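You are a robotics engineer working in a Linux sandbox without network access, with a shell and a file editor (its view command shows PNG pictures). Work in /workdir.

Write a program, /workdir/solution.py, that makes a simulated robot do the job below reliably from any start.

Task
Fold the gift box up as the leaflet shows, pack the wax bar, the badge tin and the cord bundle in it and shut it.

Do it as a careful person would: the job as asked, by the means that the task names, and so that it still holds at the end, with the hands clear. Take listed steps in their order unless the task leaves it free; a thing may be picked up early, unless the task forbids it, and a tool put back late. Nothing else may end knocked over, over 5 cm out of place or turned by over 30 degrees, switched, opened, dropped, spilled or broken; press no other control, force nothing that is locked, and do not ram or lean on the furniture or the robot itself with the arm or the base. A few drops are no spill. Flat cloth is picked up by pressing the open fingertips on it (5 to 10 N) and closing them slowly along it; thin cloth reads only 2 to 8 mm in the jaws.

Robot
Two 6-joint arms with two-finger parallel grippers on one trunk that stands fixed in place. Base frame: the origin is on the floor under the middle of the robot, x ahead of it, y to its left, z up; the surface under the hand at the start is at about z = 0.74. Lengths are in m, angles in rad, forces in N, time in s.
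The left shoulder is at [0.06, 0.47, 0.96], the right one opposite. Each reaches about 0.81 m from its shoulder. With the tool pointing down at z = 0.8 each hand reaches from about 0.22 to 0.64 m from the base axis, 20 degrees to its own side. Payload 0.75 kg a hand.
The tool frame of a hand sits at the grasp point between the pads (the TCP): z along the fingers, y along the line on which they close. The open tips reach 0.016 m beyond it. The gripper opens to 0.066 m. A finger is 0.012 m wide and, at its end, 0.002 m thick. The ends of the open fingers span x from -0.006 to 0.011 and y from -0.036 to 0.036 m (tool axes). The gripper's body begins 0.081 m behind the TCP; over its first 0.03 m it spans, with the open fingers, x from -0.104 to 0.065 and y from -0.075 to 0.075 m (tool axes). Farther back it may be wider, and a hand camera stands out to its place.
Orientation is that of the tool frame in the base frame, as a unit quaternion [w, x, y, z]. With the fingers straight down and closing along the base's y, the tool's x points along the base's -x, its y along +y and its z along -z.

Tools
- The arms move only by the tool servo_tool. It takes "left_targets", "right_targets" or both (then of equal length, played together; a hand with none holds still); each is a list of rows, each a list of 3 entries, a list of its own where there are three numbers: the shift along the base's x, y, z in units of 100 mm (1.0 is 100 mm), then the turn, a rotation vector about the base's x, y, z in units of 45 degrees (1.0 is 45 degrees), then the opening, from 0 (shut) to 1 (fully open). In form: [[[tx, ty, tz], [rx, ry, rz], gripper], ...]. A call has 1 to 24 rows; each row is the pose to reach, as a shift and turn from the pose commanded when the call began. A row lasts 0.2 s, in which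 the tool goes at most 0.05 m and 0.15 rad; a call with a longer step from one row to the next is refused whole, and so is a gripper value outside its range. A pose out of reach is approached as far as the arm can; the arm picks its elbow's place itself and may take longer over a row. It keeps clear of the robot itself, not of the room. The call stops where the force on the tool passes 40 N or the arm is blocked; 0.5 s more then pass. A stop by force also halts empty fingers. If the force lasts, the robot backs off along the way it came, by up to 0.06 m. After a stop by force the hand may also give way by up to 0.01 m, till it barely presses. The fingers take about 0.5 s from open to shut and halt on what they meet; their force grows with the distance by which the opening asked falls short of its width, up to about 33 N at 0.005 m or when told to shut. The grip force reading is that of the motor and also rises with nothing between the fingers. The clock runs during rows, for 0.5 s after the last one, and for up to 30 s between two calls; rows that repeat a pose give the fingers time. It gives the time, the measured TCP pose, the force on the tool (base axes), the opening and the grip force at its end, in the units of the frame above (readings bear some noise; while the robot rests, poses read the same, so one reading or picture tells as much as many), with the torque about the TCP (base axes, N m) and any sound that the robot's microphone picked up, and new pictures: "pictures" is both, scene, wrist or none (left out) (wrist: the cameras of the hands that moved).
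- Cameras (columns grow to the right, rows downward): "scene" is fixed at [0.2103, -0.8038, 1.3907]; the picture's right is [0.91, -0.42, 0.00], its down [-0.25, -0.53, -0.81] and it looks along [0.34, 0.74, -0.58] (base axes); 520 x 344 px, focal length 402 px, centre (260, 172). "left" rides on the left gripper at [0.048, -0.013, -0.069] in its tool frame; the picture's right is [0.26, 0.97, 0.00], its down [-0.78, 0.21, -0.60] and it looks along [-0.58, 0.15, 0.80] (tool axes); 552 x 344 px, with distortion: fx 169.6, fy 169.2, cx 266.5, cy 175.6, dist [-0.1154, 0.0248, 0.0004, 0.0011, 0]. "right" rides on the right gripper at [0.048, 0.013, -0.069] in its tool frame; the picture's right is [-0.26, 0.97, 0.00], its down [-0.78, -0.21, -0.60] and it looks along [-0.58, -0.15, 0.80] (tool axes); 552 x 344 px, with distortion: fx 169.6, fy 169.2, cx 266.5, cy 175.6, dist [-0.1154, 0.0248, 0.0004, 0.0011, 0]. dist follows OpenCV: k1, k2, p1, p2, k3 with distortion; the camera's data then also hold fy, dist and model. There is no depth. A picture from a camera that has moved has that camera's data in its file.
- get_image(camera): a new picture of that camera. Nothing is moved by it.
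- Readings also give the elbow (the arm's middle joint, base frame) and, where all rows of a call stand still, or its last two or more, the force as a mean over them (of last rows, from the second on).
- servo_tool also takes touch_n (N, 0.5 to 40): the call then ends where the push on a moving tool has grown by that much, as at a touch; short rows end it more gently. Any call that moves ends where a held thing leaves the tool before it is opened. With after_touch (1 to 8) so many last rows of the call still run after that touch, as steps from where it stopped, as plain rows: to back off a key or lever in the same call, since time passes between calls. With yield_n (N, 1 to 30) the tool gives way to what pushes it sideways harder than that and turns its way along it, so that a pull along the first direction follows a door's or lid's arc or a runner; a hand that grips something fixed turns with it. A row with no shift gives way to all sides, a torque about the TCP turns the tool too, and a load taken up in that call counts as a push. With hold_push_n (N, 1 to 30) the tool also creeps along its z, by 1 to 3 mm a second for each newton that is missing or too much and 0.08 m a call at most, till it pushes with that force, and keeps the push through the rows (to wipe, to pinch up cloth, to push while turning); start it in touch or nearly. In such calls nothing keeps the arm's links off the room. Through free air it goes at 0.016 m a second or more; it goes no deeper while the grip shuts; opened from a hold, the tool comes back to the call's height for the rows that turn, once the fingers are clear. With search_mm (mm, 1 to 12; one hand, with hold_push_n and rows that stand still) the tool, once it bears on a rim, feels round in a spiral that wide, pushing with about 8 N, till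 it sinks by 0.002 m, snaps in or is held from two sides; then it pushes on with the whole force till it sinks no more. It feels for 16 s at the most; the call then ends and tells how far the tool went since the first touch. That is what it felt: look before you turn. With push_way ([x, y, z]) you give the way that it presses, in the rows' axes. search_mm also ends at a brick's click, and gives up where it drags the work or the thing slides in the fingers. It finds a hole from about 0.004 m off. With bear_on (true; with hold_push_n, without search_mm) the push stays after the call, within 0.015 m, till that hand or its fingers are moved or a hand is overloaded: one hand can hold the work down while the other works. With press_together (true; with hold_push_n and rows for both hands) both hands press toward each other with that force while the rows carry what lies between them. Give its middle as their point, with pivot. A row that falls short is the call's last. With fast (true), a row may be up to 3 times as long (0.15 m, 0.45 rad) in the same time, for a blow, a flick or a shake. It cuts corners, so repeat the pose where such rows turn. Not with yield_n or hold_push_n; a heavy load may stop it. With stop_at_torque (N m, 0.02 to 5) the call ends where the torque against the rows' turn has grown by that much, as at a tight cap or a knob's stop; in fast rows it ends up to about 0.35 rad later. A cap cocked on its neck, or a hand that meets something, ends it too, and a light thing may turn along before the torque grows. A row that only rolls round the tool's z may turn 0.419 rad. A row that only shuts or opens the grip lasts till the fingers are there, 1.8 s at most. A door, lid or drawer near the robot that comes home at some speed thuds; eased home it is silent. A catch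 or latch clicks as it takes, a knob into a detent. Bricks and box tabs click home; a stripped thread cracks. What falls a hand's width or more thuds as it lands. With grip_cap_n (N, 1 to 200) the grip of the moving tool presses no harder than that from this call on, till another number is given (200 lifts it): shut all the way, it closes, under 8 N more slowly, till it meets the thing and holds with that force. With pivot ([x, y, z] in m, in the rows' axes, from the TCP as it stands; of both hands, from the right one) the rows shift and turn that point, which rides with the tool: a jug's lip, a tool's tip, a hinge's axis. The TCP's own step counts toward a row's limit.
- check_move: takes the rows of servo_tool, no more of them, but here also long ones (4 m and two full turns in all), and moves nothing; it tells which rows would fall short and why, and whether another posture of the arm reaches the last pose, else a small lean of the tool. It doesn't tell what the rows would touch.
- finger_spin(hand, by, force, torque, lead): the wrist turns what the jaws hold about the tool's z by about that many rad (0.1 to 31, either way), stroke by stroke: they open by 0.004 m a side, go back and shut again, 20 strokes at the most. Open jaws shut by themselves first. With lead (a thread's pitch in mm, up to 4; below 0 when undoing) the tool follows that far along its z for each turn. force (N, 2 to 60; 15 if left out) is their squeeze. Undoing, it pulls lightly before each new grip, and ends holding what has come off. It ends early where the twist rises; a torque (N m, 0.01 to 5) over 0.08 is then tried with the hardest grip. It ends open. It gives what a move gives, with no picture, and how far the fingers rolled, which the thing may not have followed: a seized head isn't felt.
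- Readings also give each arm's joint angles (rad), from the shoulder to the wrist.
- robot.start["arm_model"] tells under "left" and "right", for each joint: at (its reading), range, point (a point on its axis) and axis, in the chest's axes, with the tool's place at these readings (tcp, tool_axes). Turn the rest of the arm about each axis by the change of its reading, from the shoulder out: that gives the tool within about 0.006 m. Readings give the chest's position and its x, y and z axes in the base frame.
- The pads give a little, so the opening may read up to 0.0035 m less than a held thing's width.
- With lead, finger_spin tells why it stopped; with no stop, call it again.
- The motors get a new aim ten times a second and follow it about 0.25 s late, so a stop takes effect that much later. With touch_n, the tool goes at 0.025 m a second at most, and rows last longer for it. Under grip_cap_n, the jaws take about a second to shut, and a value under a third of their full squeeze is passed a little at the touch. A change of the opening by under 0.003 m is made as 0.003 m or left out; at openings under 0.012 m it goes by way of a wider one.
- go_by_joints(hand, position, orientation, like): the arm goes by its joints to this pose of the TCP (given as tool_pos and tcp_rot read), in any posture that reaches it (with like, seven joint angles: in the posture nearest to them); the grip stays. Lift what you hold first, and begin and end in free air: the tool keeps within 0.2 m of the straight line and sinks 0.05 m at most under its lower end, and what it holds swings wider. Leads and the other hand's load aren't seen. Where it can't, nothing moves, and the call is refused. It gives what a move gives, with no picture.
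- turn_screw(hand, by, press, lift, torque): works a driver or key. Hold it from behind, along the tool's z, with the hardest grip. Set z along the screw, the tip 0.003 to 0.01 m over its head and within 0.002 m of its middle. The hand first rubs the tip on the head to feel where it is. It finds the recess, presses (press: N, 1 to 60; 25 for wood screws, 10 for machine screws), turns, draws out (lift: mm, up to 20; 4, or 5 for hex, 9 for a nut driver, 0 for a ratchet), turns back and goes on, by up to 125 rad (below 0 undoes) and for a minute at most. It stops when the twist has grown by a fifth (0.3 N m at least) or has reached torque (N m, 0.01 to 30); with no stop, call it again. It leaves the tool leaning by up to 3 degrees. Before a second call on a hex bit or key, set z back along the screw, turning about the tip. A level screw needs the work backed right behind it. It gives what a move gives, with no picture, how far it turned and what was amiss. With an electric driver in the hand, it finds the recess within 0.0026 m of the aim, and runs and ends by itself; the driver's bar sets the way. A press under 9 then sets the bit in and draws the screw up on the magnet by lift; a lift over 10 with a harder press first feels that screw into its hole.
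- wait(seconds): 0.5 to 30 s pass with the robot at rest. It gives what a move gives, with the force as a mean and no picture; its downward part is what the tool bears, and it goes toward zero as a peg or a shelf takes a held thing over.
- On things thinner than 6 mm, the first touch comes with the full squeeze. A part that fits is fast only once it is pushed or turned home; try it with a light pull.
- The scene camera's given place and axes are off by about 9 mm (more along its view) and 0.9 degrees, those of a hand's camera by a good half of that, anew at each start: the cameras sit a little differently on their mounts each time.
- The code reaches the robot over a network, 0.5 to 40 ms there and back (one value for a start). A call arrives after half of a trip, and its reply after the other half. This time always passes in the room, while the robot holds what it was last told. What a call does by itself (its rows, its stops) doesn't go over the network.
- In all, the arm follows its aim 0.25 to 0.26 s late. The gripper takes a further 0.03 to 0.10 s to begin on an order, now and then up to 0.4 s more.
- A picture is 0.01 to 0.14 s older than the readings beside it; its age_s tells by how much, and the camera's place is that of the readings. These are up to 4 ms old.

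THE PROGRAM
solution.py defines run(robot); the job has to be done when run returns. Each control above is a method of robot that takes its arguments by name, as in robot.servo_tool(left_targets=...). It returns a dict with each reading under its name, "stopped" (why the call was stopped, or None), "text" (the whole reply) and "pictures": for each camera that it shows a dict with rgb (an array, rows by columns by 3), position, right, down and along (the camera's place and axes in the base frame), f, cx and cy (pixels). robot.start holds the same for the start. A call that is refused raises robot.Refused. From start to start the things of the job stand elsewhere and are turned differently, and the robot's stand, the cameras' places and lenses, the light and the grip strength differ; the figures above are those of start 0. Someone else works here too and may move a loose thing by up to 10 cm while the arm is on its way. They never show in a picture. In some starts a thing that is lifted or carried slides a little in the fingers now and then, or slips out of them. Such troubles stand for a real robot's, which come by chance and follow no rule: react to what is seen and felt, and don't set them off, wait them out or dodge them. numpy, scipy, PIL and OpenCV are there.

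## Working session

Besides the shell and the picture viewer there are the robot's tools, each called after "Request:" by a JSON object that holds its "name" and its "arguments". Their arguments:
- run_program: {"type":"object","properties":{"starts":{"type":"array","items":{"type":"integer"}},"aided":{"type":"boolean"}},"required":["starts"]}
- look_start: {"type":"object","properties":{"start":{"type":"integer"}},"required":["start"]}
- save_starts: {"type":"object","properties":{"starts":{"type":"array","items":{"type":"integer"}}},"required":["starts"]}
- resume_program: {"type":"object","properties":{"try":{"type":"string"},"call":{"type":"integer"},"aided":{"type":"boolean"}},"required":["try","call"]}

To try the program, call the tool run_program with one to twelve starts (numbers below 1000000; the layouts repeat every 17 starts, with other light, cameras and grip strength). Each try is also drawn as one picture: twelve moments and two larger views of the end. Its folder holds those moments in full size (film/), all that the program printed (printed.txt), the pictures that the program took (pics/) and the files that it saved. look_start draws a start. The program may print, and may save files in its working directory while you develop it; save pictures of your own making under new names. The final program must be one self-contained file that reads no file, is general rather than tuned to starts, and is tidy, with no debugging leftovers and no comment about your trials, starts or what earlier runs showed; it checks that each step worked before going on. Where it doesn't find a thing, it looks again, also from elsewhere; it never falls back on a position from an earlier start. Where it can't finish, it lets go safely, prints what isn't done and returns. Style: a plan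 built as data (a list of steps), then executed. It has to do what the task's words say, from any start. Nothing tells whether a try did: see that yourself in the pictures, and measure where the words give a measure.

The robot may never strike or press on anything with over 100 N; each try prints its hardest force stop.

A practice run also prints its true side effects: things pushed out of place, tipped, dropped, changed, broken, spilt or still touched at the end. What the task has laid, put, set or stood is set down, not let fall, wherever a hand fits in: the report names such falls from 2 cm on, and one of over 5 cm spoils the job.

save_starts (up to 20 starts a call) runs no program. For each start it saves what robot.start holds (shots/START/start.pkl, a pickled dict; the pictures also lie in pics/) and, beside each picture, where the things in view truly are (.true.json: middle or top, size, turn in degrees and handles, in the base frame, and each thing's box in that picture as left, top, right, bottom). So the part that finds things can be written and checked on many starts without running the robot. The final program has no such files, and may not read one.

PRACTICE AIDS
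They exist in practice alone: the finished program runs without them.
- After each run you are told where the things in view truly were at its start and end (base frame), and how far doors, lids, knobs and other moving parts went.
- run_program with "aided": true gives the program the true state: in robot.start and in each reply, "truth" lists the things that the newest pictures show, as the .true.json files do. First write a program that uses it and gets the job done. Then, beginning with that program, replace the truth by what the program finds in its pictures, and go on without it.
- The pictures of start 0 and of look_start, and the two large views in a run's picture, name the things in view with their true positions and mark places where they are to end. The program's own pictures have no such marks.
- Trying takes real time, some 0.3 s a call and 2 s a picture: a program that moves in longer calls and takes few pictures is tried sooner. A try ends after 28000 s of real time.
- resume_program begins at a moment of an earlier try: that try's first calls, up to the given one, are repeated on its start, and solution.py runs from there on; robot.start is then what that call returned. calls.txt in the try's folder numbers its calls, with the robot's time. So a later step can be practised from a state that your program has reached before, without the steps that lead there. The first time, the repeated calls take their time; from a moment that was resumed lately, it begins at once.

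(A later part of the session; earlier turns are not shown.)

```bash
cd /workdir && wc -l src/*.py && cat src/g_job.py
```

```text
   96 src/a_geom.py
  121 src/b_box.py
  125 src/c_cam.py
   65 src/d_kin.py
  215 src/e_track.py
   68 src/e_zitems.py
  225 src/f_arm.py
  446 src/g_job.py
  309 src/h_job.py
  208 src/i_job.py
   34 src/z_plan.py
 1912 total


# ---------------------------------------------------------------- the job

# A flap's length from its crease to its free edge, and the moment (N mm) that presses it nearly flat.
FLAPS = {'side': (51.0, 650), 'inner': (55.0, 0), 'flap': (43.0, 380), 'wing': (43.0, 380)}
LATCHED = {'front': 90, 'rim': 80, 'inner': 99, 'front ear+': 90, 'front ear-': 90, 'side+': 89.5, 'side-': 89.5}
# Stages of rolling the inner wall over: the angles of the rim and the inner wall, the fingertip's distance from the
# crease between them, the hand's lean, the other finger's gap to the front wall and the push inward and upward.
# The fingertip starts close to that crease, so that the rim takes the bend.
ROLL = np.array([(5, 28, 7, 45, 55, 9, -5), (30, 30, 7, 45, 45, 9, -10), (60, 30, 7, 38, 20, 6, -14),
                 (80, 30, 7, 30, 4, 4, -14), (100, 30, 7, 22, 0, 3, -11), (95, 37, 20, 14, 0, 3, -6),
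                 (92, 46, 35, 5, -2, 3, -4), (92, 66, 40, -8, -3, 1.5, -3), (90, 90, 32, -2, -3, 0, 0)])
SIDES = ('side+', 'side-')
PINCHED_TO, MOST_LEAN = 134, 41  # leaning any farther, the hand would meet the wall opposite
TABLE_X, LEAFLET_X = 130.0, 680.0  # the free table lies between these
STAND_X, STAND_TOP = 185.0, 865.0
TURNING_PLACE = flat_pose(510, -450, 90)
MIDDLE = flat_pose(340, 0, 180)  # where both hands reach the box
UPRIGHT_REACH, LEANING_REACH = 570.0, 730.0  # from a shoulder, with the fingers straight down and slanted
HANDOVER = (385.0, 35.0)
SLOTS = ((445, 320), (545, 320), (520, 220), (505, 135), (590, 310), (560, 230))
PACKING, SHUTTING = flat_pose(322, 40, 180), flat_pose(345, -30, 180)
SEATS = {BAR.name: (12, -31, 0), TIN.name: (36, 30, 0), CORD.name: (-24, 33, 90)}  # in the box frame
ITEM_GRIP = grip_pose((0, 0, 4), Y)


def set_of(bend):
    """The angle that a crease keeps after it has been held bent."""
    return max(0.62 * (bend - 8), 0)


HAND_BODY = np.array(corners((-28, 28), (-75, 0, 75), (-72, -95)) + corners((65,), (-30, 30), (-60, -88))
                     + corners((-104,), (-28, 28), (-80, -130)) + corners((-35, 35), (-35, 35), (-130, -180, -230)))


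def room(side, poses):
    """How freely (about degrees) a hand takes these poses, for its joints, the stand and the leaflet."""
    body = np.vstack([apply(tool, HAND_BODY) for tool in poses])
    stand = np.maximum(body[:, 0] - STAND_X, body[:, 2] - STAND_TOP).min()
    leaflet = np.min(LEAFLET_X + 0.35 * (body[:, 2] - TABLE_Z) - body[:, 0])
    return min(ease(side, poses), stand / 2, leaflet / 2)


def clearance(poses, other):
    """About how far a hand in these poses stays from the other hand."""
    body = np.vstack([apply(tool, HAND_BODY) for tool in poses])
    return np.linalg.norm(body[:, None] - apply(other, HAND_BODY), axis=2).min() - 25


def distance(arm, place):
    return np.linalg.norm((place[:3, 3] - shoulder_of(arm.side))[:2])


def stretched(arm, point):
    """The tool with its tips at a point, slanted as much as the reach demands."""
    back = (shoulder_of(arm.side) - point)[:2]
    return grip_pose(point, back, np.degrees(np.arcsin(np.clip((np.linalg.norm(back) - 560) / 225, 0, 0.75))), -90)


def nearer(place, by_right):
    """Where to slide a far item so that the left hand can take it."""
    shoulder = shoulder_of('left')[:2]
    return HANDOVER if by_right else shoulder + (UPRIGHT_REACH - 35) * unit(place[:2, 3] - shoulder)


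def inner_wall(front, curl, radius, off=0.0):
    """A point of the inner wall's middle line, so far from its crease and so far off toward its outer face."""
    poses = panel_poses({'front': front, 'rim': curl / 2, 'inner': curl / 2})
    return apply(poses['inner'], (0, -INNER_Y - radius, CARD / 2 - off))


def any_of(crease, angles):
    """Shapes in which a crease is as it was, or else at about one of these angles."""
    return [{}] + [{crease: (angle, 7 if angle else 1)} for angle in angles]


def front_shape(front, curl):
    return {'front': (front, 7 if front else 1), 'rim': (curl / 2, 2), 'inner': (curl / 2, 7)}


def lid_shape(back, lid, flap, spread):
    ear = (np.interp(back, (60, 88), (85, 90)), 2)
    return {'back': (back, spread if back < 80 else 2), 'lid': (lid, spread), 'flap': (flap, spread), 'back ear+': ear, 'back ear-': ear}


class Flap:
    """Tool poses, in the box frame, for raising a flap that lies on the table."""

    def __init__(self, crease, roll):
        panel = PANELS['rim' if crease == 'inner' else crease]
        self.crease, self.point, self.way, self.roll = crease, panel.point, panel.way, roll
        self.length, self.moment = FLAPS[crease.rstrip('+-')]
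        self.grip = self.pinch(24, 90)

    def at(self, out, height):
        return self.point + out * self.way + (height - CARD / 2) * Z

    def by_outer_tip(self, out, height, lean, opening):
        return grip_pose(self.at(out, height), -self.way, lean, self.roll, -opening / 2)

    def by_inner_tip(self, inset, height, lean, opening):
        return grip_pose(self.at(-inset, CARD + height + 2.2 * max(sind(lean), 0)), -self.way, lean, self.roll, opening / 2)

    def pinch(self, radius, angle):
        return grip_pose(self.at(radius * cosd(angle), CARD / 2 + radius * sind(angle)), -self.way, min(angle - 90, MOST_LEAN), self.roll)

    def pressing(self, radius, angle, lean, opening):
        """With the outer fingertip on the flap's outer face."""
        out, height = rot(Z, angle)[:2, :2] @ (radius, -CARD / 2)
        return self.by_outer_tip(out, CARD / 2 + height, lean, opening)

    def sweep(self):
        return [self.by_inner_tip(15, 0, 40, OPEN)] + [self.pinch(self.length - 10, angle) for angle in range(135, 44, -15)]

    def levering(self, inset, lean, rest):
        """With the inner tip on the blank and the flap's edge on the outer finger: the flap's angle and the opening."""
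        lead = np.degrees(np.arcsin(sind(rest) + (CARD / 2 + inset * sind(lean)) / self.length))
        return lean + lead, inset * cosd(lean) + self.length * cosd(lead)


class Job:
    def __init__(self, robot):
        self.robot = robot
        self.arms = {side: Arm(robot, side) for side in ('right', 'left')}
        self.first = [Picture(name, robot.start['pictures'][name], self.arms[name].joints if name in self.arms else None)
                      for name in ('scene', 'right', 'left')]
        self.estimate = Estimate({p.name: fit_mount(p.name, [(p, self.arms[p.name].opening)])[0] for p in self.first[1:]})
        self.near = self.far = None  # the box's sides, as they first lie to the robot
        self.places, self.packed, self.held = {}, set(), None
        self.shapes = [{}]  # what the box may have sprung to, unseen
        for arm in self.arms.values():
            arm.estimate, arm.partner = self.estimate, self.left if arm is self.right else self.right
            arm.synchronise()

    @property
    def box(self):
        return self.estimate.box

    @property
    def angles(self):
        return self.estimate.angles

    @property
    def right(self):
        return self.arms['right']

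    @property
    def left(self):
        return self.arms['left']

    # ------------------------------------------------------------ looking

    def take_in(self, pictures, strictness):
        """Update the estimate; gives how well the pictures agree with it (above 0: well enough)."""
        scores = [self.estimate.update(picture, strictness) for picture in pictures]
        return sum(score if score > 0 else 4 * score for score in scores)

    def refind(self, pictures, shift, turn):
        """Search the pictures for the box, in any of its likely shapes and within so much of where it was."""
        estimate = self.estimate
        x, P = estimate.x.copy(), estimate.P.copy()
        best = (0, x, P)
        for shape in self.shapes:
            estimate.x, estimate.P = x.copy(), P.copy()
            estimate.expect(shape)
            shaped = estimate.x, estimate.P
            for place in [estimate.box] + estimate.search(pictures, shift, turn)[:3]:
                estimate.x, estimate.P = map(np.copy, shaped)
                estimate.expect_box(place, 15, 5)
                score = self.take_in(pictures, 2) - 4 * (shape is not self.shapes[0])
                best = max(best, (score, estimate.x, estimate.P), key=lambda found: found[0])
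        score, estimate.x, estimate.P = best
        return score > 0

    def recognise(self, arm):
        """Find the box and its shape afresh, if need be from higher up."""
        for attempt in range(4):
            for crease in self.estimate.loose:
                self.estimate.expect_crease(crease, self.angles[crease], max(self.estimate.spread(crease), 3 + 2 * attempt))
            if self.refind(arm.pictures('both'), 140, 36):
                return
            arm.travel(grip_pose(tip_of(arm.aim) * (1, 1, 0) + (-20 * attempt, 0, TABLE_Z + 150), Y))
        raise Trouble('the box is not to be seen')

    def glance(self, arm, which='wrist'):
        """Bring the estimate up to date, if the pictures show the box as expected."""
        self.estimate.loosen()
        return self.take_in(arm.pictures(which), 30) > 0

    def look(self, arm, which='wrist'):
        if not self.glance(arm, which):
            self.recognise(arm)

    def find_box(self):
        """Find the flat blank in the first pictures, or else from above the table's middle."""
        pictures = self.first
        for y in (-150, -330, 0, None):
            self.estimate.expect_box(flat_pose(450, -150, 0), 15, 5)
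            if self.refind(pictures, 220, 180):
                self.near, self.far = '+-' if self.box[0, 0] < 0 else '-+'
                return
            if y is not None:
                self.make_way(self.right)
                self.right.travel(grip_pose((400, y, TABLE_Z + 190), Y), OPEN, 150)
                pictures = self.right.pictures('both')
        raise Trouble('the box is not to be seen')

    def park(self, arm):
        """Take a hand out to its own side."""
        rest = grip_pose((330, 380 if arm.side == 'left' else -380, TABLE_Z + 170), Y)
        if np.linalg.norm(tip_of(arm.aim) - tip_of(rest)) > 5:
            arm.travel(rest, OPEN, 150)

    def make_way(self, arm):
        self.park(arm.partner)

    def easiest(self, arm, options, poses):
        """The option whose poses suit the arm best."""
        def merit(option):
            run = poses(option)
            q = joints_for(arm.side, run[0])
            free = min(room(arm.side, run), clearance(run, arm.partner.aim) / 2, 15)
            return free - (9 if q is None else np.abs(q - arm.aim_joints).max() / 60)
        return max(options, key=merit)

    # ------------------------------------------------------------ moving the box

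    def freedom(self, crease, box):
        """How freely the right hand can work a crease with the box at a place."""
        return max(room('right', [box @ tool for tool in Flap(crease, roll).sweep()]) for roll in (0, 180))

    def place_for(self, crease, yaws):
        """A place for the box, clear of the other things, at which the right hand can work this crease freely."""
        def merit(box):
            spread = apply(box, card)
            border = min(spread[:, 0].min() - TABLE_X, LEAFLET_X - spread[:, 0].max(), spread[:, 1].min() + 830) / 2 + 10
            way = np.linalg.norm((box - self.box)[:2, 3]) + 3 * abs(wrap(yaw_of(box) - yaw_of(self.box)))
            return min(self.freedom(crease, box), border, 18) - way / 100 - max(spread[:, 1].max() - clear_to, 0) / 10
        card = card_points(self.angles)[::4]
        clear_to = max(min(place[1, 3] for place in self.places.values()) - 90, -80)
        hinge = inv(pose(p=PANELS[crease].point * (1, 1, 0)))
        places = [flat_pose(x, y, yaw) @ hinge for x in (370, 390, 410) for y in range(-560, -229, 30) for yaw in yaws]
        return max(places, key=merit)

    def drag_box(self, arm, target):
        """Slide the box a stretch toward a place, with the fingertips pressed on its floor or its lid."""
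        def on_card(height):
            return grip_pose(apply(self.box, (0, spot, CARD + height)), Y)
        spot = min((205,) if self.packed else (0, 205),
                   key=lambda y: abs(np.linalg.norm(apply(self.box, (0, y, 0)) - shoulder_of(arm.side)) - 450))
        arm.travel(on_card(70), OPEN, 70)
        self.look(arm)
        arm.follow(Stop(on_card(55)), Stop(on_card(6)))
        arm.press(on_card(0), 15)
        shift = (target - self.box)[:3, 3] * (1, 1, 0)
        shift = unit(shift) * min(np.linalg.norm(shift), 140)
        arm.follow(Stop(push=arm.push + 8 * unit(shift)), Stop(pose(p=shift + 6 * unit(shift)) @ arm.aim), speed=12)
        self.estimate.expect_box(pose(p=shift) @ self.box, 14, 4)
        arm.follow(Stop(arm.tool, push=NO_PUSH), Stop(raised(arm.tool, 75)))
        self.look(arm, 'both')

    def carry_box(self, arm, wall, places):
        """Slide the box through some places by one of its standing walls."""
        arm.travel(raised(self.box @ wall.grip, 55), 50, 75)
        self.look(arm)
        arm.follow(Stop(self.box @ wall.grip))
        arm.follow(Stop(opening=0), grip_cap_n=200)
        if 0.5 < arm.opening < 9:
            arm.follow(*(Stop(box @ wall.grip) for box in places), speed=16, turn=3)
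            self.estimate.expect_box(places[-1], 6, 3)
        arm.follow(Stop(opening=50), Stop(), Stop(raised(arm.aim, 55)))
        self.look(arm, 'both')

    def move_box(self, place):
        """One move of the box toward a place: by a side wall if the hand can, else by its floor or lid."""
        def grips(wall):
            return [blend(a, b, t, NOUGHT) @ wall.grip for a, b in zip((self.box, *path), path) for t in (0, 0.5, 1)]
        arm = self.right
        self.make_way(arm)
        walls = [Flap(side, roll) for side in SIDES if self.angles[side] > 70 for roll in (0, 180)]
        shift, turn = apart(place, self.box)
        handy = flat_pose(np.clip(place[0, 3], 350, 420), min(place[1, 3], -150), yaw_of(place))
        paths = [[TURNING_PLACE, place], [TURNING_PLACE, handy], [TURNING_PLACE]] if turn > 100 else [[place]]
        if turn <= 100 and (shift > 90 or turn > 5):
            paths += [[blend(self.box, place, 0.5, NOUGHT)]] * (shift > 90) + [[handy], [blend(self.box, handy, 0.5, NOUGHT)]] * (turn > 5)
        for path in paths if walls else ():
            wall = self.easiest(arm, walls, grips)
            if room(arm.side, grips(wall)) > 0:
                return self.carry_box(arm, wall, path)
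        self.drag_box(arm, handy if walls and turn > 5 else place)

    def bring_box(self, place):
        """Move the box to a place, unless it is about there."""
        for _ in range(8):
            shift, turn = apart(place, self.box)
            if shift < 20 and turn < 6:
                return
            self.move_box(place)
        raise Trouble('the box does not move')

    def present(self, crease, yaws):
        """Move the box till the right hand can work a crease freely; gives the number of moves."""
        for moves in range(8):
            free = self.freedom(crease, self.box)
            if free > 12:
                return moves
            place = self.place_for(crease, yaws or [yaw_of(self.box)])
            if free > self.freedom(crease, place) - 5:
                return moves
            self.move_box(place)
        raise Trouble('the box does not move')

    # ------------------------------------------------------------ folding

    def doubt(self, *creases):
        """Have the next look measure these creases afresh."""
        for crease in creases:
            if abs(self.angles[crease]) > 3:
                self.estimate.expect_crease(crease, self.angles[crease], 7)

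    def look_at_flap(self, arm, flap):
        """Measure a flap: a standing one from inside, where its edge shows against the table."""
        out = -50 if self.angles[flap.crease] > 55 else flap.length - 10
        arm.travel(self.box @ flap.by_outer_tip(out, 80, 0, OPEN), OPEN, 70)
        self.doubt(flap.crease)
        self.look(arm)
        return self.angles[flap.crease]

    def pry(self, arm, flap, rest, leans=(11, 19, 27, 35)):
        """Lift a low flap: one fingertip holds the blank down while the other finger levers the edge up."""
        def fork(lean, opening=OPEN, height=0):
            return self.box @ flap.by_inner_tip(inset, height, lean, opening)

        def lever(lean):
            span = flap.levering(inset, lean, rest)[1]
            return Stop(fork(lean, span), span - 11)

        def level_by_feel():
            for lean in np.arange(-3.4, -0.9, 0.4):
                arm.follow(Stop(fork(lean)))
                if arm.moment @ self.box[:3, :3] @ np.cross(flap.way, Z) < -0.33:
                    return lean
        flat = rest < 12
        inset, first = min(OPEN - flap.length * cosd(rest) - (3 if flat else 5), 17), -3.8 if flat else 0
        arm.follow(Stop(fork(first, height=45), OPEN), Stop(fork(first, height=10 + rest / 2)))
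        self.look(arm)
        arm.approach(fork(first, height=25), fork(first, height=4), 1.6)
        arm.press(fork(first, height=1.4 * flat), 24)
        inset = (flap.point - apply(inv(self.box), tip_of(arm.tool))) @ flap.way + OPEN / 2
        level, reached = level_by_feel() if flat else first, 0
        if level is not None:
            arm.bear(25)
            arm.follow(lever(level), Stop(), Stop(), Stop(), grip_cap_n=15)
            for last, lean in zip((level, *leans), leans):
                if arm.grip < 5:
                    break
                arm.follow(*map(lever, np.linspace(last, lean, 4)[1:]), turn=1.3)
                arm.bear(25)
                if arm.grip >= 5:
                    reached = flap.levering(inset, lean, rest)[0]
                    arm.wait(8 if lean == leans[-1] else 5)
            arm.follow(Stop(opening=min(arm.opening + 3, OPEN), push=0.5 * arm.push), Stop(), grip_cap_n=200)
        arm.follow(Stop(push=NO_PUSH), Stop(raised(arm.aim, 4), OPEN), Stop(), Stop(raised(arm.aim, 60)))
        return reached

    def bend(self, arm, flap, rest, angle):
        """Pinch a flap that stands a little off the table and bend it up, long enough for the crease to set."""
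        out, height = flap.length * cosd(rest), flap.length * sind(rest)
        depth, first = min((height - 4) / sind(50), flap.length - 26), max(rest + 8, 45)
        tip, radius = (out - depth * cosd(50), height - depth * sind(50)), flap.length - depth
        entry = [self.box @ flap.by_outer_tip(*place, -45, 44) for place in ((out + 12, 55), (out + 8, tip[1]), tip)]
        arm.follow(Stop(entry[0], 44))
        arm.follow(*map(Stop, entry[1:]), speed=8)
        arm.follow(Stop(self.box @ flap.pinch(radius, first), 14), Stop(opening=0), Stop(), Stop(), speed=4, grip_cap_n=200)
        reached = 0
        if 0.5 < arm.opening < 9:
            arm.follow(*(Stop(self.box @ flap.pinch(radius + 3, a), push=(45 - a) / 15 * Z) for a in np.linspace(first, 90, 4)), turn=2.2)
            if 0.5 < arm.opening < 4.5:
                reached = angle
                arm.follow(*(Stop(self.box @ flap.pinch(radius + 3, a), push=-7 * Z) for a in np.linspace(90, angle, 4)[1:]), turn=2.2)
                arm.wait(6)
                arm.follow(*(Stop(self.box @ flap.pinch(radius + 3, a), push=-3 * Z) for a in np.linspace(angle, angle - 45, 4)[1:]))
        arm.follow(Stop(opening=40, push=NO_PUSH), Stop(), Stop(raised(arm.aim, 55)))
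        return reached

    def squash(self, arm, flap, rest, angle):
        """Pinch a standing flap by its edge, swing it over, press it down with the outer fingertip and let it up."""
        def pressing(bend, lean, opening, moment):
            way = unit(cosd(bend) * Z - 0.55 * sind(bend) * self.box[:3, :3] @ flap.way)
            return Stop(self.box @ flap.pressing(radius, bend, lean, opening), opening, moment / radius * way)
        radius, first = flap.length - 11, np.clip(rest, 65, 95)
        arm.follow(Stop(self.box @ flap.pinch(flap.length + 25, first), 40), Stop(self.box @ flap.pinch(radius, first)), speed=12)
        arm.follow(Stop(opening=0), Stop(), Stop(), grip_cap_n=200)
        if 0.5 < arm.opening < 9:
            arm.follow(*(Stop(self.box @ flap.pinch(radius, a), push=-7 * Z) for a in np.linspace(first, PINCHED_TO, 6)[1:]), turn=2.2)
        held = 0.5 < arm.opening < 4.5
        if held:
            arm.follow(Stop(push=pressing(PINCHED_TO, 0, 0, 450).push), Stop(), pressing(137, 33, 12, 450), pressing(144, 22, 16, 450), turn=2)
            arm.follow(pressing(151, 12, 22, (450 + flap.moment) / 2), pressing(angle, 2, 28, flap.moment), turn=1.5)
            for _ in range(2):
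                arm.follow(Stop(push=arm.push - np.clip(-2 * arm.lag[2], 0, np.clip(29 - arm.force[2], 0, 6)) * Z))
                arm.wait(4)
            arm.follow(*(pressing(a, 0, 28, m) for a, m in ((140, 220), (120, 50), (100, 0), (90, 0))), speed=4)
        arm.follow(Stop(opening=40, push=NO_PUSH), Stop(), Stop(raised(arm.aim, 50)))
        return angle * held

    def fold(self, crease, wanted, angle, yaws=()):
        """Stand up a flap that lies on the table by bending it to an angle, till it stays at the wanted one."""
        arm = self.right
        self.make_way(arm)
        self.shapes = any_of(crease, (0, 20, 48, 80))
        reached, other_way = -90, False
        for _ in range(16):
            if self.angles[crease] < min(wanted, 80):
                self.present(crease, yaws)
            flap = self.easiest(arm, [Flap(crease, roll) for roll in (0, 180)], lambda f: [self.box @ t for t in f.sweep()])
            rest = self.look_at_flap(arm, flap)
            if rest >= wanted:
                return
            if self.present(crease, yaws):
                continue
            reached, other_way = rest, rest < reached + 3 and not other_way
            if rest > 58:
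                bent = self.squash(arm, flap, rest, angle + 4 * (rest > 80))
                wanted -= 1.5 * (bent > 0)
            elif rest > 36 or rest > 16 and (rest > 25) != other_way:
                bent = self.bend(arm, flap, rest, min(angle, 120))
            else:
                bent = self.pry(arm, flap, max(rest, 0), (11, 19, 27, 35) if rest < 12 else (10, 19, 28))
            self.estimate.expect_box(pose(p=-8 * (bent > 90) * self.box[:3, :3] @ flap.way) @ self.box, 9, 3)
            self.estimate.expect_crease(crease, max(set_of(bent), rest), 7)
            for ear in (name for name, panel in PANELS.items() if panel.parent == crease and bent > PINCHED_TO):
                self.estimate.expect_crease(ear, -20, 5.5)
        raise Trouble(f'the {crease} does not stay up')

    def fold_sides(self):
        """Stand both sides up, then see that neither was knocked back."""
        for wanted in (89.5, 85):
            self.fold('side' + self.near, wanted, 157)
            self.fold('side' + self.far, wanted, 157, (150, 162, 172))

    def fold_wings(self):
        for wanted in (88.5, 85):
            for wing in ('wing-', 'wing+'):
                self.fold(wing, wanted, 156, (180,))
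```

```bash
cd /workdir && cat src/h_job.py
```

```text
    def hold_down(self, arm, y, force):
        """Set a hand's open fingertips on the blank's middle line, its camera toward the tray, and bear on them."""
        def on_card(height):
            return self.box @ grip_pose((0, y, CARD + height), np.sign(-y) * -X)
        if not arm.push.any():
            arm.travel(on_card(70), OPEN, 90)
            self.look(arm)
            arm.follow(Stop(on_card(25)), Stop(on_card(6)))
            arm.press(on_card(0), force)

    def turn_ear(self, arm, ear, bend):
        """Pinch an ear from above and swing it inward, long enough for its crease to set."""
        sx, sy = np.sign(PANELS[ear].point[:2])

        def pinch(roll, angle, height=0, out=0):
            hinge = vec(sx * HALF_W, sy * EAR_Y, 0)
            tip = hinge + rot(Z, sx * sy * angle) @ (sx * out, sy * np.interp(bend, (143, 155), (36, 43)), 30 + height)
            return self.box @ grip_pose(tip, rot(Z, sx * sy * max(angle, -5)) @ X, 0, roll)
        self.shapes = any_of(ear, (-20, 15, 50, 85))
        rest = self.angles[ear]
        roll = self.easiest(arm, (0, 180), lambda r: [pinch(r, a) for a in np.linspace(rest, bend, 9)])
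        arm.travel(pinch(roll, rest, 50), 40, 80)
        self.doubt(ear)
        self.look(arm)
        before, rest = self.box, self.angles[ear]
        arm.follow(Stop(pinch(roll, rest, 30, 5)), Stop(pinch(roll, rest, 0, 3)), speed=12)
        rest = max(rest, -5)
        arm.follow(Stop(pinch(roll, rest), 20), Stop(opening=0), Stop(), Stop(), speed=8, grip_cap_n=200)
        held = 0.5 < arm.opening < 9
        if held:
            arm.follow(*(Stop(pinch(roll, a)) for a in np.linspace(rest, bend, 9)[1:]), turn=3.2)
            arm.wait(10)
            held = 0.5 < arm.opening < 9
            arm.follow(*(Stop(pinch(roll, a)) for a in np.linspace(bend, set_of(bend), 4)[1:]))
        arm.follow(Stop(opening=26), Stop(), Stop(raised(arm.aim, 55)))
        self.estimate.expect_box(before, 4, 3)
        if held:
            self.estimate.expect_crease(ear, set_of(bend), 5)
        self.look(arm, 'both')
        if held:
            slip = sx * sy * wrap(yaw_of(self.box) - yaw_of(before))
            self.estimate.expect_crease(ear, min(self.angles[ear], set_of(bend - slip)), 3)

    def tuck_ears(self, end, bend):
        """Swing both ears of the back or the front inward while the other hand holds the blank."""
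        arm, holder, spot = (self.right, self.left, -160) if end == 'back' else (self.left, self.right, 210)
        ears = (end + ' ear+', end + ' ear-')
        self.bring_box(MIDDLE)
        self.park(arm)
        self.hold_down(holder, spot, 16)
        for ear in ears * 2:
            if self.angles[ear] < set_of(bend) - 13:
                self.turn_ear(arm, ear, bend)
        holder.lift_off()
        if any(self.angles[ear] < 68 for ear in ears):
            raise Trouble(f'the {end} ears do not stay in')

    # ------------------------------------------------------------ the front wall

    @property
    def front(self):
        """The front wall's angle, and how far the rim and the inner wall are curled over together."""
        return self.angles['front'], self.angles['rim'] + self.angles['inner']

    def inner_flap(self):
        return self.easiest(self.left, [Flap('inner', roll) for roll in (0, 180)],
                            lambda flap: [self.box @ flap.pinch(24, angle) for angle in (130, 90, 45)])

    def start_front(self):
        """Lift the inner wall's edge off the table, while the ears still leave room for the hand."""
        arm = self.left
        self.make_way(arm)
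        flap = self.inner_flap()
        for _ in range(5):
            self.look_at_flap(arm, flap)
            if sum(self.front) > 11:
                return
            reached = self.pry(arm, flap, 0, (11, 19, 27, 35, 42))
            self.estimate.expect_box(self.box, 6, 2)
            self.estimate.expect(front_shape(0, 2 * set_of(reached / 2)))
        raise Trouble('the inner wall does not come up')

    def pull_up(self, arm, flap):
        """Pinch the inner wall and pull the front wall upright with it, long enough for its crease to set."""
        def pinch(front, curl):
            return self.box @ grip_pose(inner_wall(front, curl, 48 - depth), Y, front + curl - 90, flap.roll)
        front, curl = self.front
        first = max(front + curl, 45)
        edge, along = inner_wall(front, curl, 48), vec(0, -cosd(first + 5), sind(first + 5))
        depth = min((edge[2] - 4) / along[2], 24)
        tip = edge - depth * along
        entry = [self.box @ grip_pose(point, Y, first - 90, flap.roll, -22) for point in
                 (edge + (0, -12, 35), (0, edge[1] - 8, tip[2]), tip)]
        arm.follow(Stop(entry[0], 44))
        arm.follow(*map(Stop, entry[1:]), speed=8)
        arm.follow(Stop(pinch(front, first - front), 14), Stop(opening=0), Stop(), Stop(), speed=4)
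        if 0.5 < arm.opening < 9:
            for a, b in ((front, max(front, 25)), (max(front, 25), 60), (60, 90)):
                arm.follow(*(Stop(pinch(angle, 45 - angle / 5), push=-5 * Z) for angle in np.linspace(a, b, 4)[1:]), turn=2.0)
            arm.wait(10)
            arm.follow(Stop(pinch(72, 22), push=NO_PUSH), Stop(pinch(55, 18)))
        arm.follow(Stop(opening=40), Stop(), Stop(raised(arm.aim, 50)))

    def raise_front(self):
        arm, flap = self.left, self.inner_flap()
        self.hold_down(self.right, 215, 20)
        self.shapes = [front_shape(front, 17) for front in (set_of(90), 25, 0)]
        for _ in range(4):
            if self.front[0] > 35:
                return
            self.look_at_flap(arm, flap)
            self.pull_up(arm, flap)
            self.recognise(arm)
        raise Trouble('the front wall does not stay up')

    def rolling(self, flap, stage):
        """One fingertip on the inner wall as it curls over, the other one outside the upright front wall."""
        rim, inner, radius, lean, slack, *push = (np.interp(stage, range(len(ROLL)), column) for column in ROLL.T)
        tip = apply(panel_poses({'front': 90, 'rim': rim, 'inner': inner})['inner'], (0, -INNER_Y - radius, 0))
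        span = (tip[1] + HALF_D + CARD / 2 + (WALL - tip[2]) * max(-sind(lean), 0)) / cosd(lean)
        opening = min(span + slack, OPEN)
        return Stop(self.box @ grip_pose(tip, Y, -lean, flap.roll, opening / 2 + 1), opening, self.box[:3, 1:3] @ push)

    def roll_over(self, arm, flap):
        """Roll the inner wall over the ears with one fingertip, squeeze it against them and draw it down."""
        def through(first, last):
            arm.follow(*(self.rolling(flap, stage) for stage in np.linspace(first, last, 1 + int(6 * (last - first)))), speed=2.5)
        outside, near = (pose(p=-gap * self.box[:3, 1]) @ self.rolling(flap, 0).pose for gap in (95, 40))
        arm.travel(outside, OPEN, 110)
        arm.follow(Stop(near), self.rolling(flap, 0), speed=6, grip_cap_n=200)
        through(0, 4)
        arm.wait(6)
        through(4, 7)
        for _ in range(3):
            through(7, 8)
            arm.follow(Stop(opening=0), Stop(), Stop(), Stop())
            if arm.opening < 11:
                break
            arm.follow(Stop(opening=self.rolling(flap, 7).opening), Stop(), self.rolling(flap, 7), speed=4)
        arm.follow(Stop(push=-26 * Z), Stop(), Stop())
        arm.bear(24, 0)
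        for squeeze in (24, 18, 14, 11, 8):  # as the squeeze eases, the tabs slide back over their slots
            if self.clicks < 2:
                arm.follow(Stop(), Stop(), Stop(), grip_cap_n=squeeze)
                arm.wait(2)
        arm.follow(Stop(push=NO_PUSH), Stop(opening=16), Stop(), Stop(opening=OPEN), Stop(), grip_cap_n=200)
        arm.follow(Stop(raised(arm.aim, 110)), speed=10)

    def press_rim(self, arm):
        """Bear on top of the double wall with the open fingertips, over the tabs."""
        def on_rim(roll, height):
            return self.box @ grip_pose((0, -76, 55 + height), X, 0, roll)
        roll = self.easiest(arm, (0, 180), lambda r: [on_rim(r, 50), on_rim(r, 0)])
        arm.travel(on_rim(roll, 45), OPEN, 100)
        self.look(arm)
        arm.approach(on_rim(roll, 25), on_rim(roll, 5), 2)
        arm.press(on_rim(roll, 0), 20)
        for force in (25, 31):
            if self.clicks < 2:
                arm.bear(force)
                arm.wait(5)
        arm.lift_off(70)

    @property
    def clicks(self):
        return self.left.clicks + self.right.clicks

    def latch_front(self):
        """Roll the inner wall over and press it home till its tabs have clicked and the wall stands by itself."""
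        arm, flap = self.left, self.inner_flap()
        self.hold_down(self.right, 215, 20)
        self.shapes = [{crease: (angle, 1) for crease, angle in LATCHED.items()}]
        self.shapes += [front_shape(set_of(90), curl) for curl in (110, 80, 50, 20)]
        for attempt in range(8):
            hooked = self.front[0] > 80
            if not hooked:
                self.left.clicks = self.right.clicks = 0
            elif self.clicks >= (2 if attempt < 2 else 1):
                self.estimate.lock(LATCHED)
                return self.right.lift_off()
            if hooked and attempt % 3:
                self.press_rim(arm)
            else:
                self.roll_over(arm, flap)
            self.recognise(arm)
        raise Trouble('the tabs do not click home')

    # ------------------------------------------------------------ the things to pack

    def spot(self, item, pictures, floor=TABLE_Z):
        """Note where the pictures show an item best; gives by how much its outline missed."""
        found = [item.locate(picture, self.estimate.camera(picture), floor) for picture in pictures]
        found = [(miss + 3 * (picture.name == 'scene'), place) for picture, (place, miss) in zip(pictures, found)]
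        miss, place = min(found, key=lambda fit: fit[0])
        if miss < 30:
            self.places[item.name] = place
        return miss

    def search_for(self, item):
        """Look for an item from high above the table, with one hand after the other."""
        for side, x, y in (('left', 420, 250), ('left', 420, 80), ('right', 420, -110), ('right', 420, -330)):
            arm = self.arms[side]
            self.make_way(arm)
            arm.travel(grip_pose((x, y, TABLE_Z + 190), Y), OPEN, 150)
            if self.spot(item, arm.pictures('both')) < 12:
                return
        raise Trouble(f'the {item.name} is not to be seen')

    def sight(self, arm, item):
        """Hover over an item till the hand's camera shows it whole; False if it lies out of this hand's reach."""
        for attempt in range(5):
            before = self.places[item.name]
            if distance(arm, before) > LEANING_REACH:
                return False
            arm.travel(stretched(arm, before[:3, 3] + (85 + 15 * attempt) * Z), OPEN, 85)
            miss = self.spot(item, arm.pictures('both' if attempt else 'wrist'))
            if miss < 3 + attempt and np.linalg.norm((self.places[item.name] - before)[:3, 3]) < 40:
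                return True
            if miss >= 30 and attempt:
                self.search_for(item)
                self.make_way(arm)
        raise Trouble(f'the {item.name} is not to be made out')

    def drag_item(self, arm, item, goal):
        """Slide an item with the shut fingertips pressed on its top."""
        start = self.places[item.name][:3, 3]
        path = [start + t * (vec(*goal, TABLE_Z) - start) for t in np.linspace(0, 1, 6)]
        arm.follow(Stop(stretched(arm, start + 50 * Z), 0), Stop(stretched(arm, start + 26 * Z)))
        arm.press(stretched(arm, start + 19 * Z), 9)
        arm.follow(*(Stop(stretched(arm, point + 19 * Z)) for point in path), speed=10, turn=2.5)
        arm.follow(Stop(arm.tool, push=NO_PUSH), Stop(raised(arm.tool, 60)))
        self.places[item.name] = flat_pose(*tip_of(arm.tool)[:2], yaw_of(self.places[item.name]))

    def draw_near(self, item):
        """Get an item under the left hand, within its reach from straight above."""
        for _ in range(7):
            place = self.places[item.name]
            far = distance(self.left, place) > max(distance(self.right, place), LEANING_REACH - 30)
            arm = self.right if far else self.left
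            self.make_way(arm)
            if not self.sight(arm, item):
                continue
            if arm is self.left and distance(arm, self.places[item.name]) < UPRIGHT_REACH:
                return
            self.drag_item(arm, item, nearer(self.places[item.name], far))
        raise Trouble(f'the {item.name} stays out of reach')

    def pick(self, item):
        """Take an item up with the left hand."""
        arm = self.left
        for _ in range(4):
            self.draw_near(item)
            grips = item.grips(self.places[item.name])
            grip = self.easiest(arm, grips, lambda tool: [raised(tool, 60), tool])
            arm.travel(raised(grip, 60), OPEN, 60)
            if self.spot(item, arm.pictures()) > 7:
                continue
            grips = item.grips(self.places[item.name])
            seen = min(grips, key=lambda tool: np.linalg.norm(rotvec(tool @ inv(grip))))
            if np.linalg.norm((seen - grip)[:3, 3]) > 25 or np.linalg.norm(rotvec(seen @ inv(grip))) > 30:
                continue
            arm.follow(Stop(raised(seen, 30)), Stop(seen), speed=9)
            if tip_of(arm.tool)[2] < tip_of(seen)[2] + 6:
                arm.follow(Stop(opening=0), Stop(), grip_cap_n=20)
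                if self.holds(item):
                    self.held = item
                    return
            arm.follow(Stop(opening=OPEN), Stop(), Stop(raised(arm.aim, 70)))
        raise Trouble(f'the {item.name} could not be taken up')

    def holds(self, item):
        return abs(self.left.opening + 1.5 - item.width) < 6 and self.left.grip > 6

    def set_down(self, item, place):
        """Carry the held item low over the table to a place, lower it and let go; False if it left the fingers."""
        arm = self.left
        grip = self.easiest(arm, item.grips(place, 180), lambda tool: [raised(tool, 60), tool])
        arm.travel(raised(grip, 30), None, 34)
        return self.lower(item, grip, 12)

    def lower(self, item, grip, slack):
        arm = self.left
        kept = self.holds(item)
        if kept:
            arm.follow(Stop(raised(grip, 6)), Stop(grip, push=-2 * Z), speed=8)
            self.places[item.name] = grip @ inv(ITEM_GRIP)
        arm.follow(Stop(opening=item.width + slack), Stop(), Stop(), Stop(raised(arm.aim, 70), push=NO_PUSH))
        self.held = None
        return kept

    def find_items(self):
        for item in ITEMS:
            if self.spot(item, self.first) >= 12:
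                self.search_for(item)

    def clear_away(self):
        """Move the items to the left, out of the way of the folding and within the left hand's reach."""
        for item in sorted(ITEMS, key=lambda item: distance(self.left, self.places[item.name])):
            others = [self.places[other.name] for other in ITEMS if other is not item]
            taken = [place[:2, 3] for place in others]
            taken += [nearer(place, False) for place in others if UPRIGHT_REACH < distance(self.left, place) < LEANING_REACH]
            slot = max(SLOTS, key=lambda xy: min(np.linalg.norm(np.subtract(taken, xy), axis=1).min(), 100))
            for _ in range(4):
                self.pick(item)
                if self.set_down(item, flat_pose(*slot, 90)):
                    break
            else:
                raise Trouble(f'the {item.name} keeps slipping')
```

```bash
cd /workdir && cat src/i_job.py src/z_plan.py
```

```text
    def put_in(self, item):
        """Carry the held item to the tray, lift it over the wall and set it on its seat."""
        def grips():
            return item.grips(self.box @ flat_pose(*SEATS[item.name], CARD), 180)
        arm = self.left
        grip = self.easiest(arm, grips(), lambda tool: [raised(tool, 60), tool])
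        line = np.linspace(arm.aim[:3, 3], grip[:3, 3], 20)
        outside = line[PANELS['floor'].outside(apply(inv(self.box), line)[:, :2]) > 75]
        if len(outside):
            arm.travel(raised(pose(grip[:3, :3], outside[-1]), 30), None, 34)
        self.look(arm, 'both')
        grip = min(grips(), key=lambda tool: np.linalg.norm(rotvec(tool @ inv(grip))))
        if self.holds(item):
            arm.travel(raised(grip, 61), None, 68)
        self.lower(item, grip, 6)

    def lies_inside(self, item):
        arm = self.left
        arm.travel(raised(arm.aim, TABLE_Z + 115 - tip_of(arm.aim)[2]), OPEN)
        if self.spot(item, arm.pictures('both'), TABLE_Z + CARD) >= 30:
            self.search_for(item)
        return PANELS['floor'].outside(apply(inv(self.box), self.places[item.name][:3, 3])[:2]) < -15

    def pack(self, item):
        for _ in range(5):
            self.pick(item)
            self.put_in(item)
            if self.lies_inside(item):
                return self.packed.add(item.name)
        raise Trouble(f'the {item.name} keeps slipping')

    # ------------------------------------------------------------ the lid

    def on_lid(self, tool, back, lid):
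        """Where a pose on the flat lid gets to when the back wall and the lid are bent."""
        return self.box @ panel_poses({'back': back, 'lid': lid})['lid'] @ tool

    def together(self, pairs):
        """Move both hands at once through pairs of stops that lie close together, left and right."""
        targets = {}
        for arm, stops in zip((self.left, self.right), zip(*pairs)):
            targets.update(arm.targets([arm.rows([stop], np.inf, np.inf)[-1] for stop in stops]))
        reply = self.robot.servo_tool(**targets, pictures='none')
        if self.left.halted(reply) | self.right.halted(reply):
            raise Trouble('the arms halted')

    def hold_tray(self):
        """Bear on the wax bar with the left hand, leaning away from the lid."""
        def on_bar(height):
            return self.box @ grip_pose((*SEATS[BAR.name][:2], CARD + 19 + height), -Y, 25, 90)
        arm = self.left
        if not arm.push.any():
            self.make_way(arm)
            arm.travel(on_bar(60), 44, 85)
            self.look(arm)
            arm.follow(Stop(on_bar(30)), Stop(on_bar(6)))
            arm.press(on_bar(0), 13)

    def lift_lid(self):
        """Pinch a wing and lift the lid with it, long enough for the creases to keep it off the table."""
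        def run(grip):
            return [self.on_lid(grip, angle, angle) for angle in np.linspace(0, 33, 7)]
        arm = self.right
        grip = self.easiest(arm, [grip_pose((s * WING_X, 222, 22), Y, 35, roll) for s in (1, -1) for roll in (90, -90)], run)
        arm.travel(raised(run(grip)[0], 50), 40, 80)
        self.look(arm)
        arm.follow(Stop(raised(run(grip)[0], 30)), Stop(run(grip)[0]), speed=12)
        arm.follow(Stop(opening=0), Stop(), Stop(), grip_cap_n=200)
        if 0.5 < arm.opening < 9:
            arm.follow(*map(Stop, run(grip)[1:]), speed=10, turn=3)
            arm.wait(8)
            arm.follow(*map(Stop, run(grip)[:1:-1]), speed=14, turn=4)
        arm.follow(Stop(opening=40), Stop(), Stop(raised(arm.aim, 60)))
        self.shapes = [lid_shape(angle, angle, self.angles['flap'], 2.5) for angle in (11, 0)]
        self.recognise(arm)

    def behind_lid(self, total):
        """The open fingertips against the lid's outer face, with the back wall and the lid bent by so much in all."""
        lid = np.interp(total, (0, 78, 129, 180), (0, 39, 39, 90))
        spot = pose(p=(0, LID_Y + np.interp(total, (55, 100), (130, 95)), -4))
        lean = np.interp(total, (90, 170), (45, 28))
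        return grip_pose(self.on_lid(spot, total - lid, lid)[:3, 3], self.box[:3, 1], lean, -90)

    def astride(self, lid, flap, off=0.0):
        """The left fingers astride the lid's front corner: the lower tip so far off the flap, the upper over the lid."""
        spot = apply(panel_poses({'back': 90, 'lid': lid, 'flap': flap})['flap'], (0, FLAP_Y + 24, -off))
        opening = np.interp(flap, (80, 92, 105), (42, 35, 29))
        return Stop(self.box @ grip_pose(spot, -Y, 50, 0, opening / 2), opening)

    def atop(self, lid, lean, opening):
        """The left hand's upper fingertip on the lid, near its front edge."""
        spot = apply(panel_poses({'back': 90, 'lid': lid})['lid'], (0, FLAP_Y - 20, 0))
        return Stop(self.box @ grip_pose(spot, -Y, lean, 0, -opening / 2), opening)

    def swing_lid(self):
        """Swing the lid over the tray with the right hand; the left leaves the tray just in time."""
        arm = self.right
        start = self.behind_lid(7)
        back = pose(p=50 * self.box[:3, 1]) @ start
        arm.travel(raised(back, 50), OPEN, 130)
        arm.follow(Stop(back), Stop(start), speed=12)
        arm.follow(*(Stop(self.behind_lid(total)) for total in range(10, 116, 5)), speed=10)
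        arm.wait(6)
        self.left.lift_off(50)
        self.left.follow(Stop(pose(p=-90 * self.box[:3, 1]) @ self.left.aim))
        arm.follow(*(Stop(self.behind_lid(total)) for total in (125, 135, 145, 156)), speed=5)

    def tuck_flap(self):
        """The left hand takes the lid over by its flap and bends that in, while the right backs the box."""
        def behind_box(off):
            return self.box @ grip_pose((0, HALF_D + 5 + off, 39), Y, 45, -90)

        def squeeze(lid, flap, force):
            stop = self.astride(lid, flap)
            way = unit(apply(self.box, (0, HALF_D, WALL)) - tip_of(stop.pose))
            return stop._replace(push=force * way - 1.5 * Z), Stop(behind_box(0), push=-force * self.box[:3, 1])
        left, right = self.left, self.right
        left.travel(pose(p=-50 * self.box[:3, 1]) @ self.astride(62, 62).pose, 42, 90)
        self.estimate.expect(lid_shape(90, 62, self.angles['flap'], 3.5))
        self.estimate.expect_box(self.box, 5, 1)
        self.look(left, 'both')
        lid, rest = self.angles['lid'], self.angles['flap']
        if self.angles['back'] < 80:
            raise Trouble('the wings do not go in')
        left.follow(self.astride(lid, rest, 14), self.astride(lid, rest), squeeze(lid + 2, rest + 5, 2)[0], speed=6)
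        right.follow(Stop(raised(right.aim, 20)), Stop(raised(behind_box(25), 60)), speed=14)
        self.estimate.expect(lid_shape(89, lid + 2, rest + 5, 2))
        self.glance(right)
        right.follow(Stop(behind_box(15)), Stop(behind_box(1)), speed=10)
        self.together([squeeze(*state) for state in np.linspace((lid + 2, rest + 5, 2), (lid + 4, 112, 8), 24)])
        if (left.lag - right.lag) @ self.box[:3, 1] > 6:
            raise Trouble('the flap does not give')
        self.together([squeeze(angle, 112, 8) for angle in np.linspace(lid + 4, 79, 16)])
        self.together([squeeze(79, 112 - 7 * t, 8 - 5 * t) for t in np.linspace(0, 1, 5)])
        left.follow(*(self.atop(79, 50 - 30 * t, 29 + 21 * t)._replace(push=-3 * Z) for t in np.linspace(0, 1, 5)), turn=2.5)

    def press_lid(self):
        """Press the lid home, long enough for its creases to set."""
        left, right = self.left, self.right
        left.follow(*(self.atop(lid, 20, 50) for lid in (82, 86, 89)), speed=3)
        if left.lag[2] > -3:
            left.follow(self.atop(90, 20, 50)._replace(push=-9 * Z), speed=3)
            left.wait(12)
        right.follow(Stop(pose(p=40 * self.box[:3, 1]) @ right.aim, push=NO_PUSH))
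        left.follow(Stop(push=NO_PUSH), Stop(raised(left.aim, 10)), speed=3)
        left.follow(Stop(raised(left.aim, 130)), speed=12)

    def shut(self):
        """Shut the lid and see, with both hands off, that it stays shut."""
        for _ in range(5):
            total = self.angles['back'] + self.angles['lid']
            if total > 174 and self.angles['flap'] > 70:
                return
            if total < 14:
                self.bring_box(SHUTTING)
            if total < 115:
                self.hold_tray()
            if total < 14:
                self.lift_lid()
                continue
            flap = self.angles['flap']
            self.shapes = [lid_shape(89, 91, 88, 2), lid_shape(86, 82, 35, 4), lid_shape(86, 58, 40, 7),
                           lid_shape(87, 60, flap, 7), lid_shape(51, 45, flap, 7), lid_shape(30, 30, flap, 7)]
            self.swing_lid()
            self.tuck_flap()
            self.press_lid()
            self.park(self.right)
            self.left.wait(10)
            self.recognise(self.left)
        raise Trouble('the lid does not stay shut')

    # ------------------------------------------------------------ when a step goes wrong

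    def let_go(self, arm):
        """Set down what a hand carries, ease its push and its grip, and lift it clear."""
        arm.wait(0.5)
        arm.give_up_aim()
        if arm is self.left and self.held:
            self.held = None
            arm.follow(Stop(raised(arm.aim, min(TABLE_Z + 7 - tip_of(arm.aim)[2], 0)), 0), speed=8)
        arm.follow(Stop(opening=np.clip(arm.opening + 10, 24, OPEN)), Stop(), Stop(), grip_cap_n=200)
        height = tip_of(arm.aim)[2] - TABLE_Z
        if height < 160:
            clear = raised(arm.aim, max(75 - height, 15))
            arm.follow(Stop(clear), Stop(pose(p=60 * unit(shoulder_of(arm.side) - tip_of(clear))) @ clear), speed=12)

    def retire(self):
        """Take both hands away."""
        for action in (self.let_go, self.park, self.park):
            for arm in self.arms.values():
                with suppress(Trouble, self.robot.Refused):
                    action(arm)

    def carry_out(self, step):
        """Do a step; where it goes wrong, let go, look again and try once more."""
        self.shapes = [{}]
        for attempt in range(5):
            try:
                if attempt and self.near:
                    self.right.travel(grip_pose((*np.clip(self.box[:2, 3], (330, -450), (430, -120)), TABLE_Z + 230), Y), OPEN, 230)
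                    self.recognise(self.right)
                step.action(self, *step.arguments)
                return True
            except (Trouble, self.robot.Refused) as trouble:
                print(f'{step.what}: {trouble}')
                self.retire()
        return False


# ---------------------------------------------------------------- the plan

Step = namedtuple('Step', 'what action arguments', defaults=((),))

PLAN = [
    Step('find the box', Job.find_box),
    Step('find the things to pack', Job.find_items),
    Step('stand the sides up', Job.fold_sides),
    Step('move the things aside', Job.clear_away),
    Step('turn the back ears in', Job.tuck_ears, ('back', 143)),
    Step('lift the edge of the inner wall', Job.start_front),
    Step('turn the front ears in', Job.tuck_ears, ('front', 155)),
    Step('stand the front wall up', Job.raise_front),
    Step('roll the inner wall over till its tabs click', Job.latch_front),
    Step('stand the wings of the lid up', Job.fold_wings),
    Step('stand the flap of the lid up', Job.fold, ('flap', 55, 120, (180,))),
    Step('bring the box to the things', Job.bring_box, (PACKING,)),
    Step('pack the wax bar', Job.pack, (BAR,)),
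    Step('pack the badge tin', Job.pack, (TIN,)),
    Step('pack the cord bundle', Job.pack, (CORD,)),
    Step('shut the lid', Job.shut),
]


def run(robot):
    job = Job(robot)
    for i, step in enumerate(PLAN):
        if not job.carry_out(step):
            print('Not done: ' + '; '.join(step.what for step in PLAN[i:]))
            return
    job.retire()
    print('The box is folded, packed and shut.')
```

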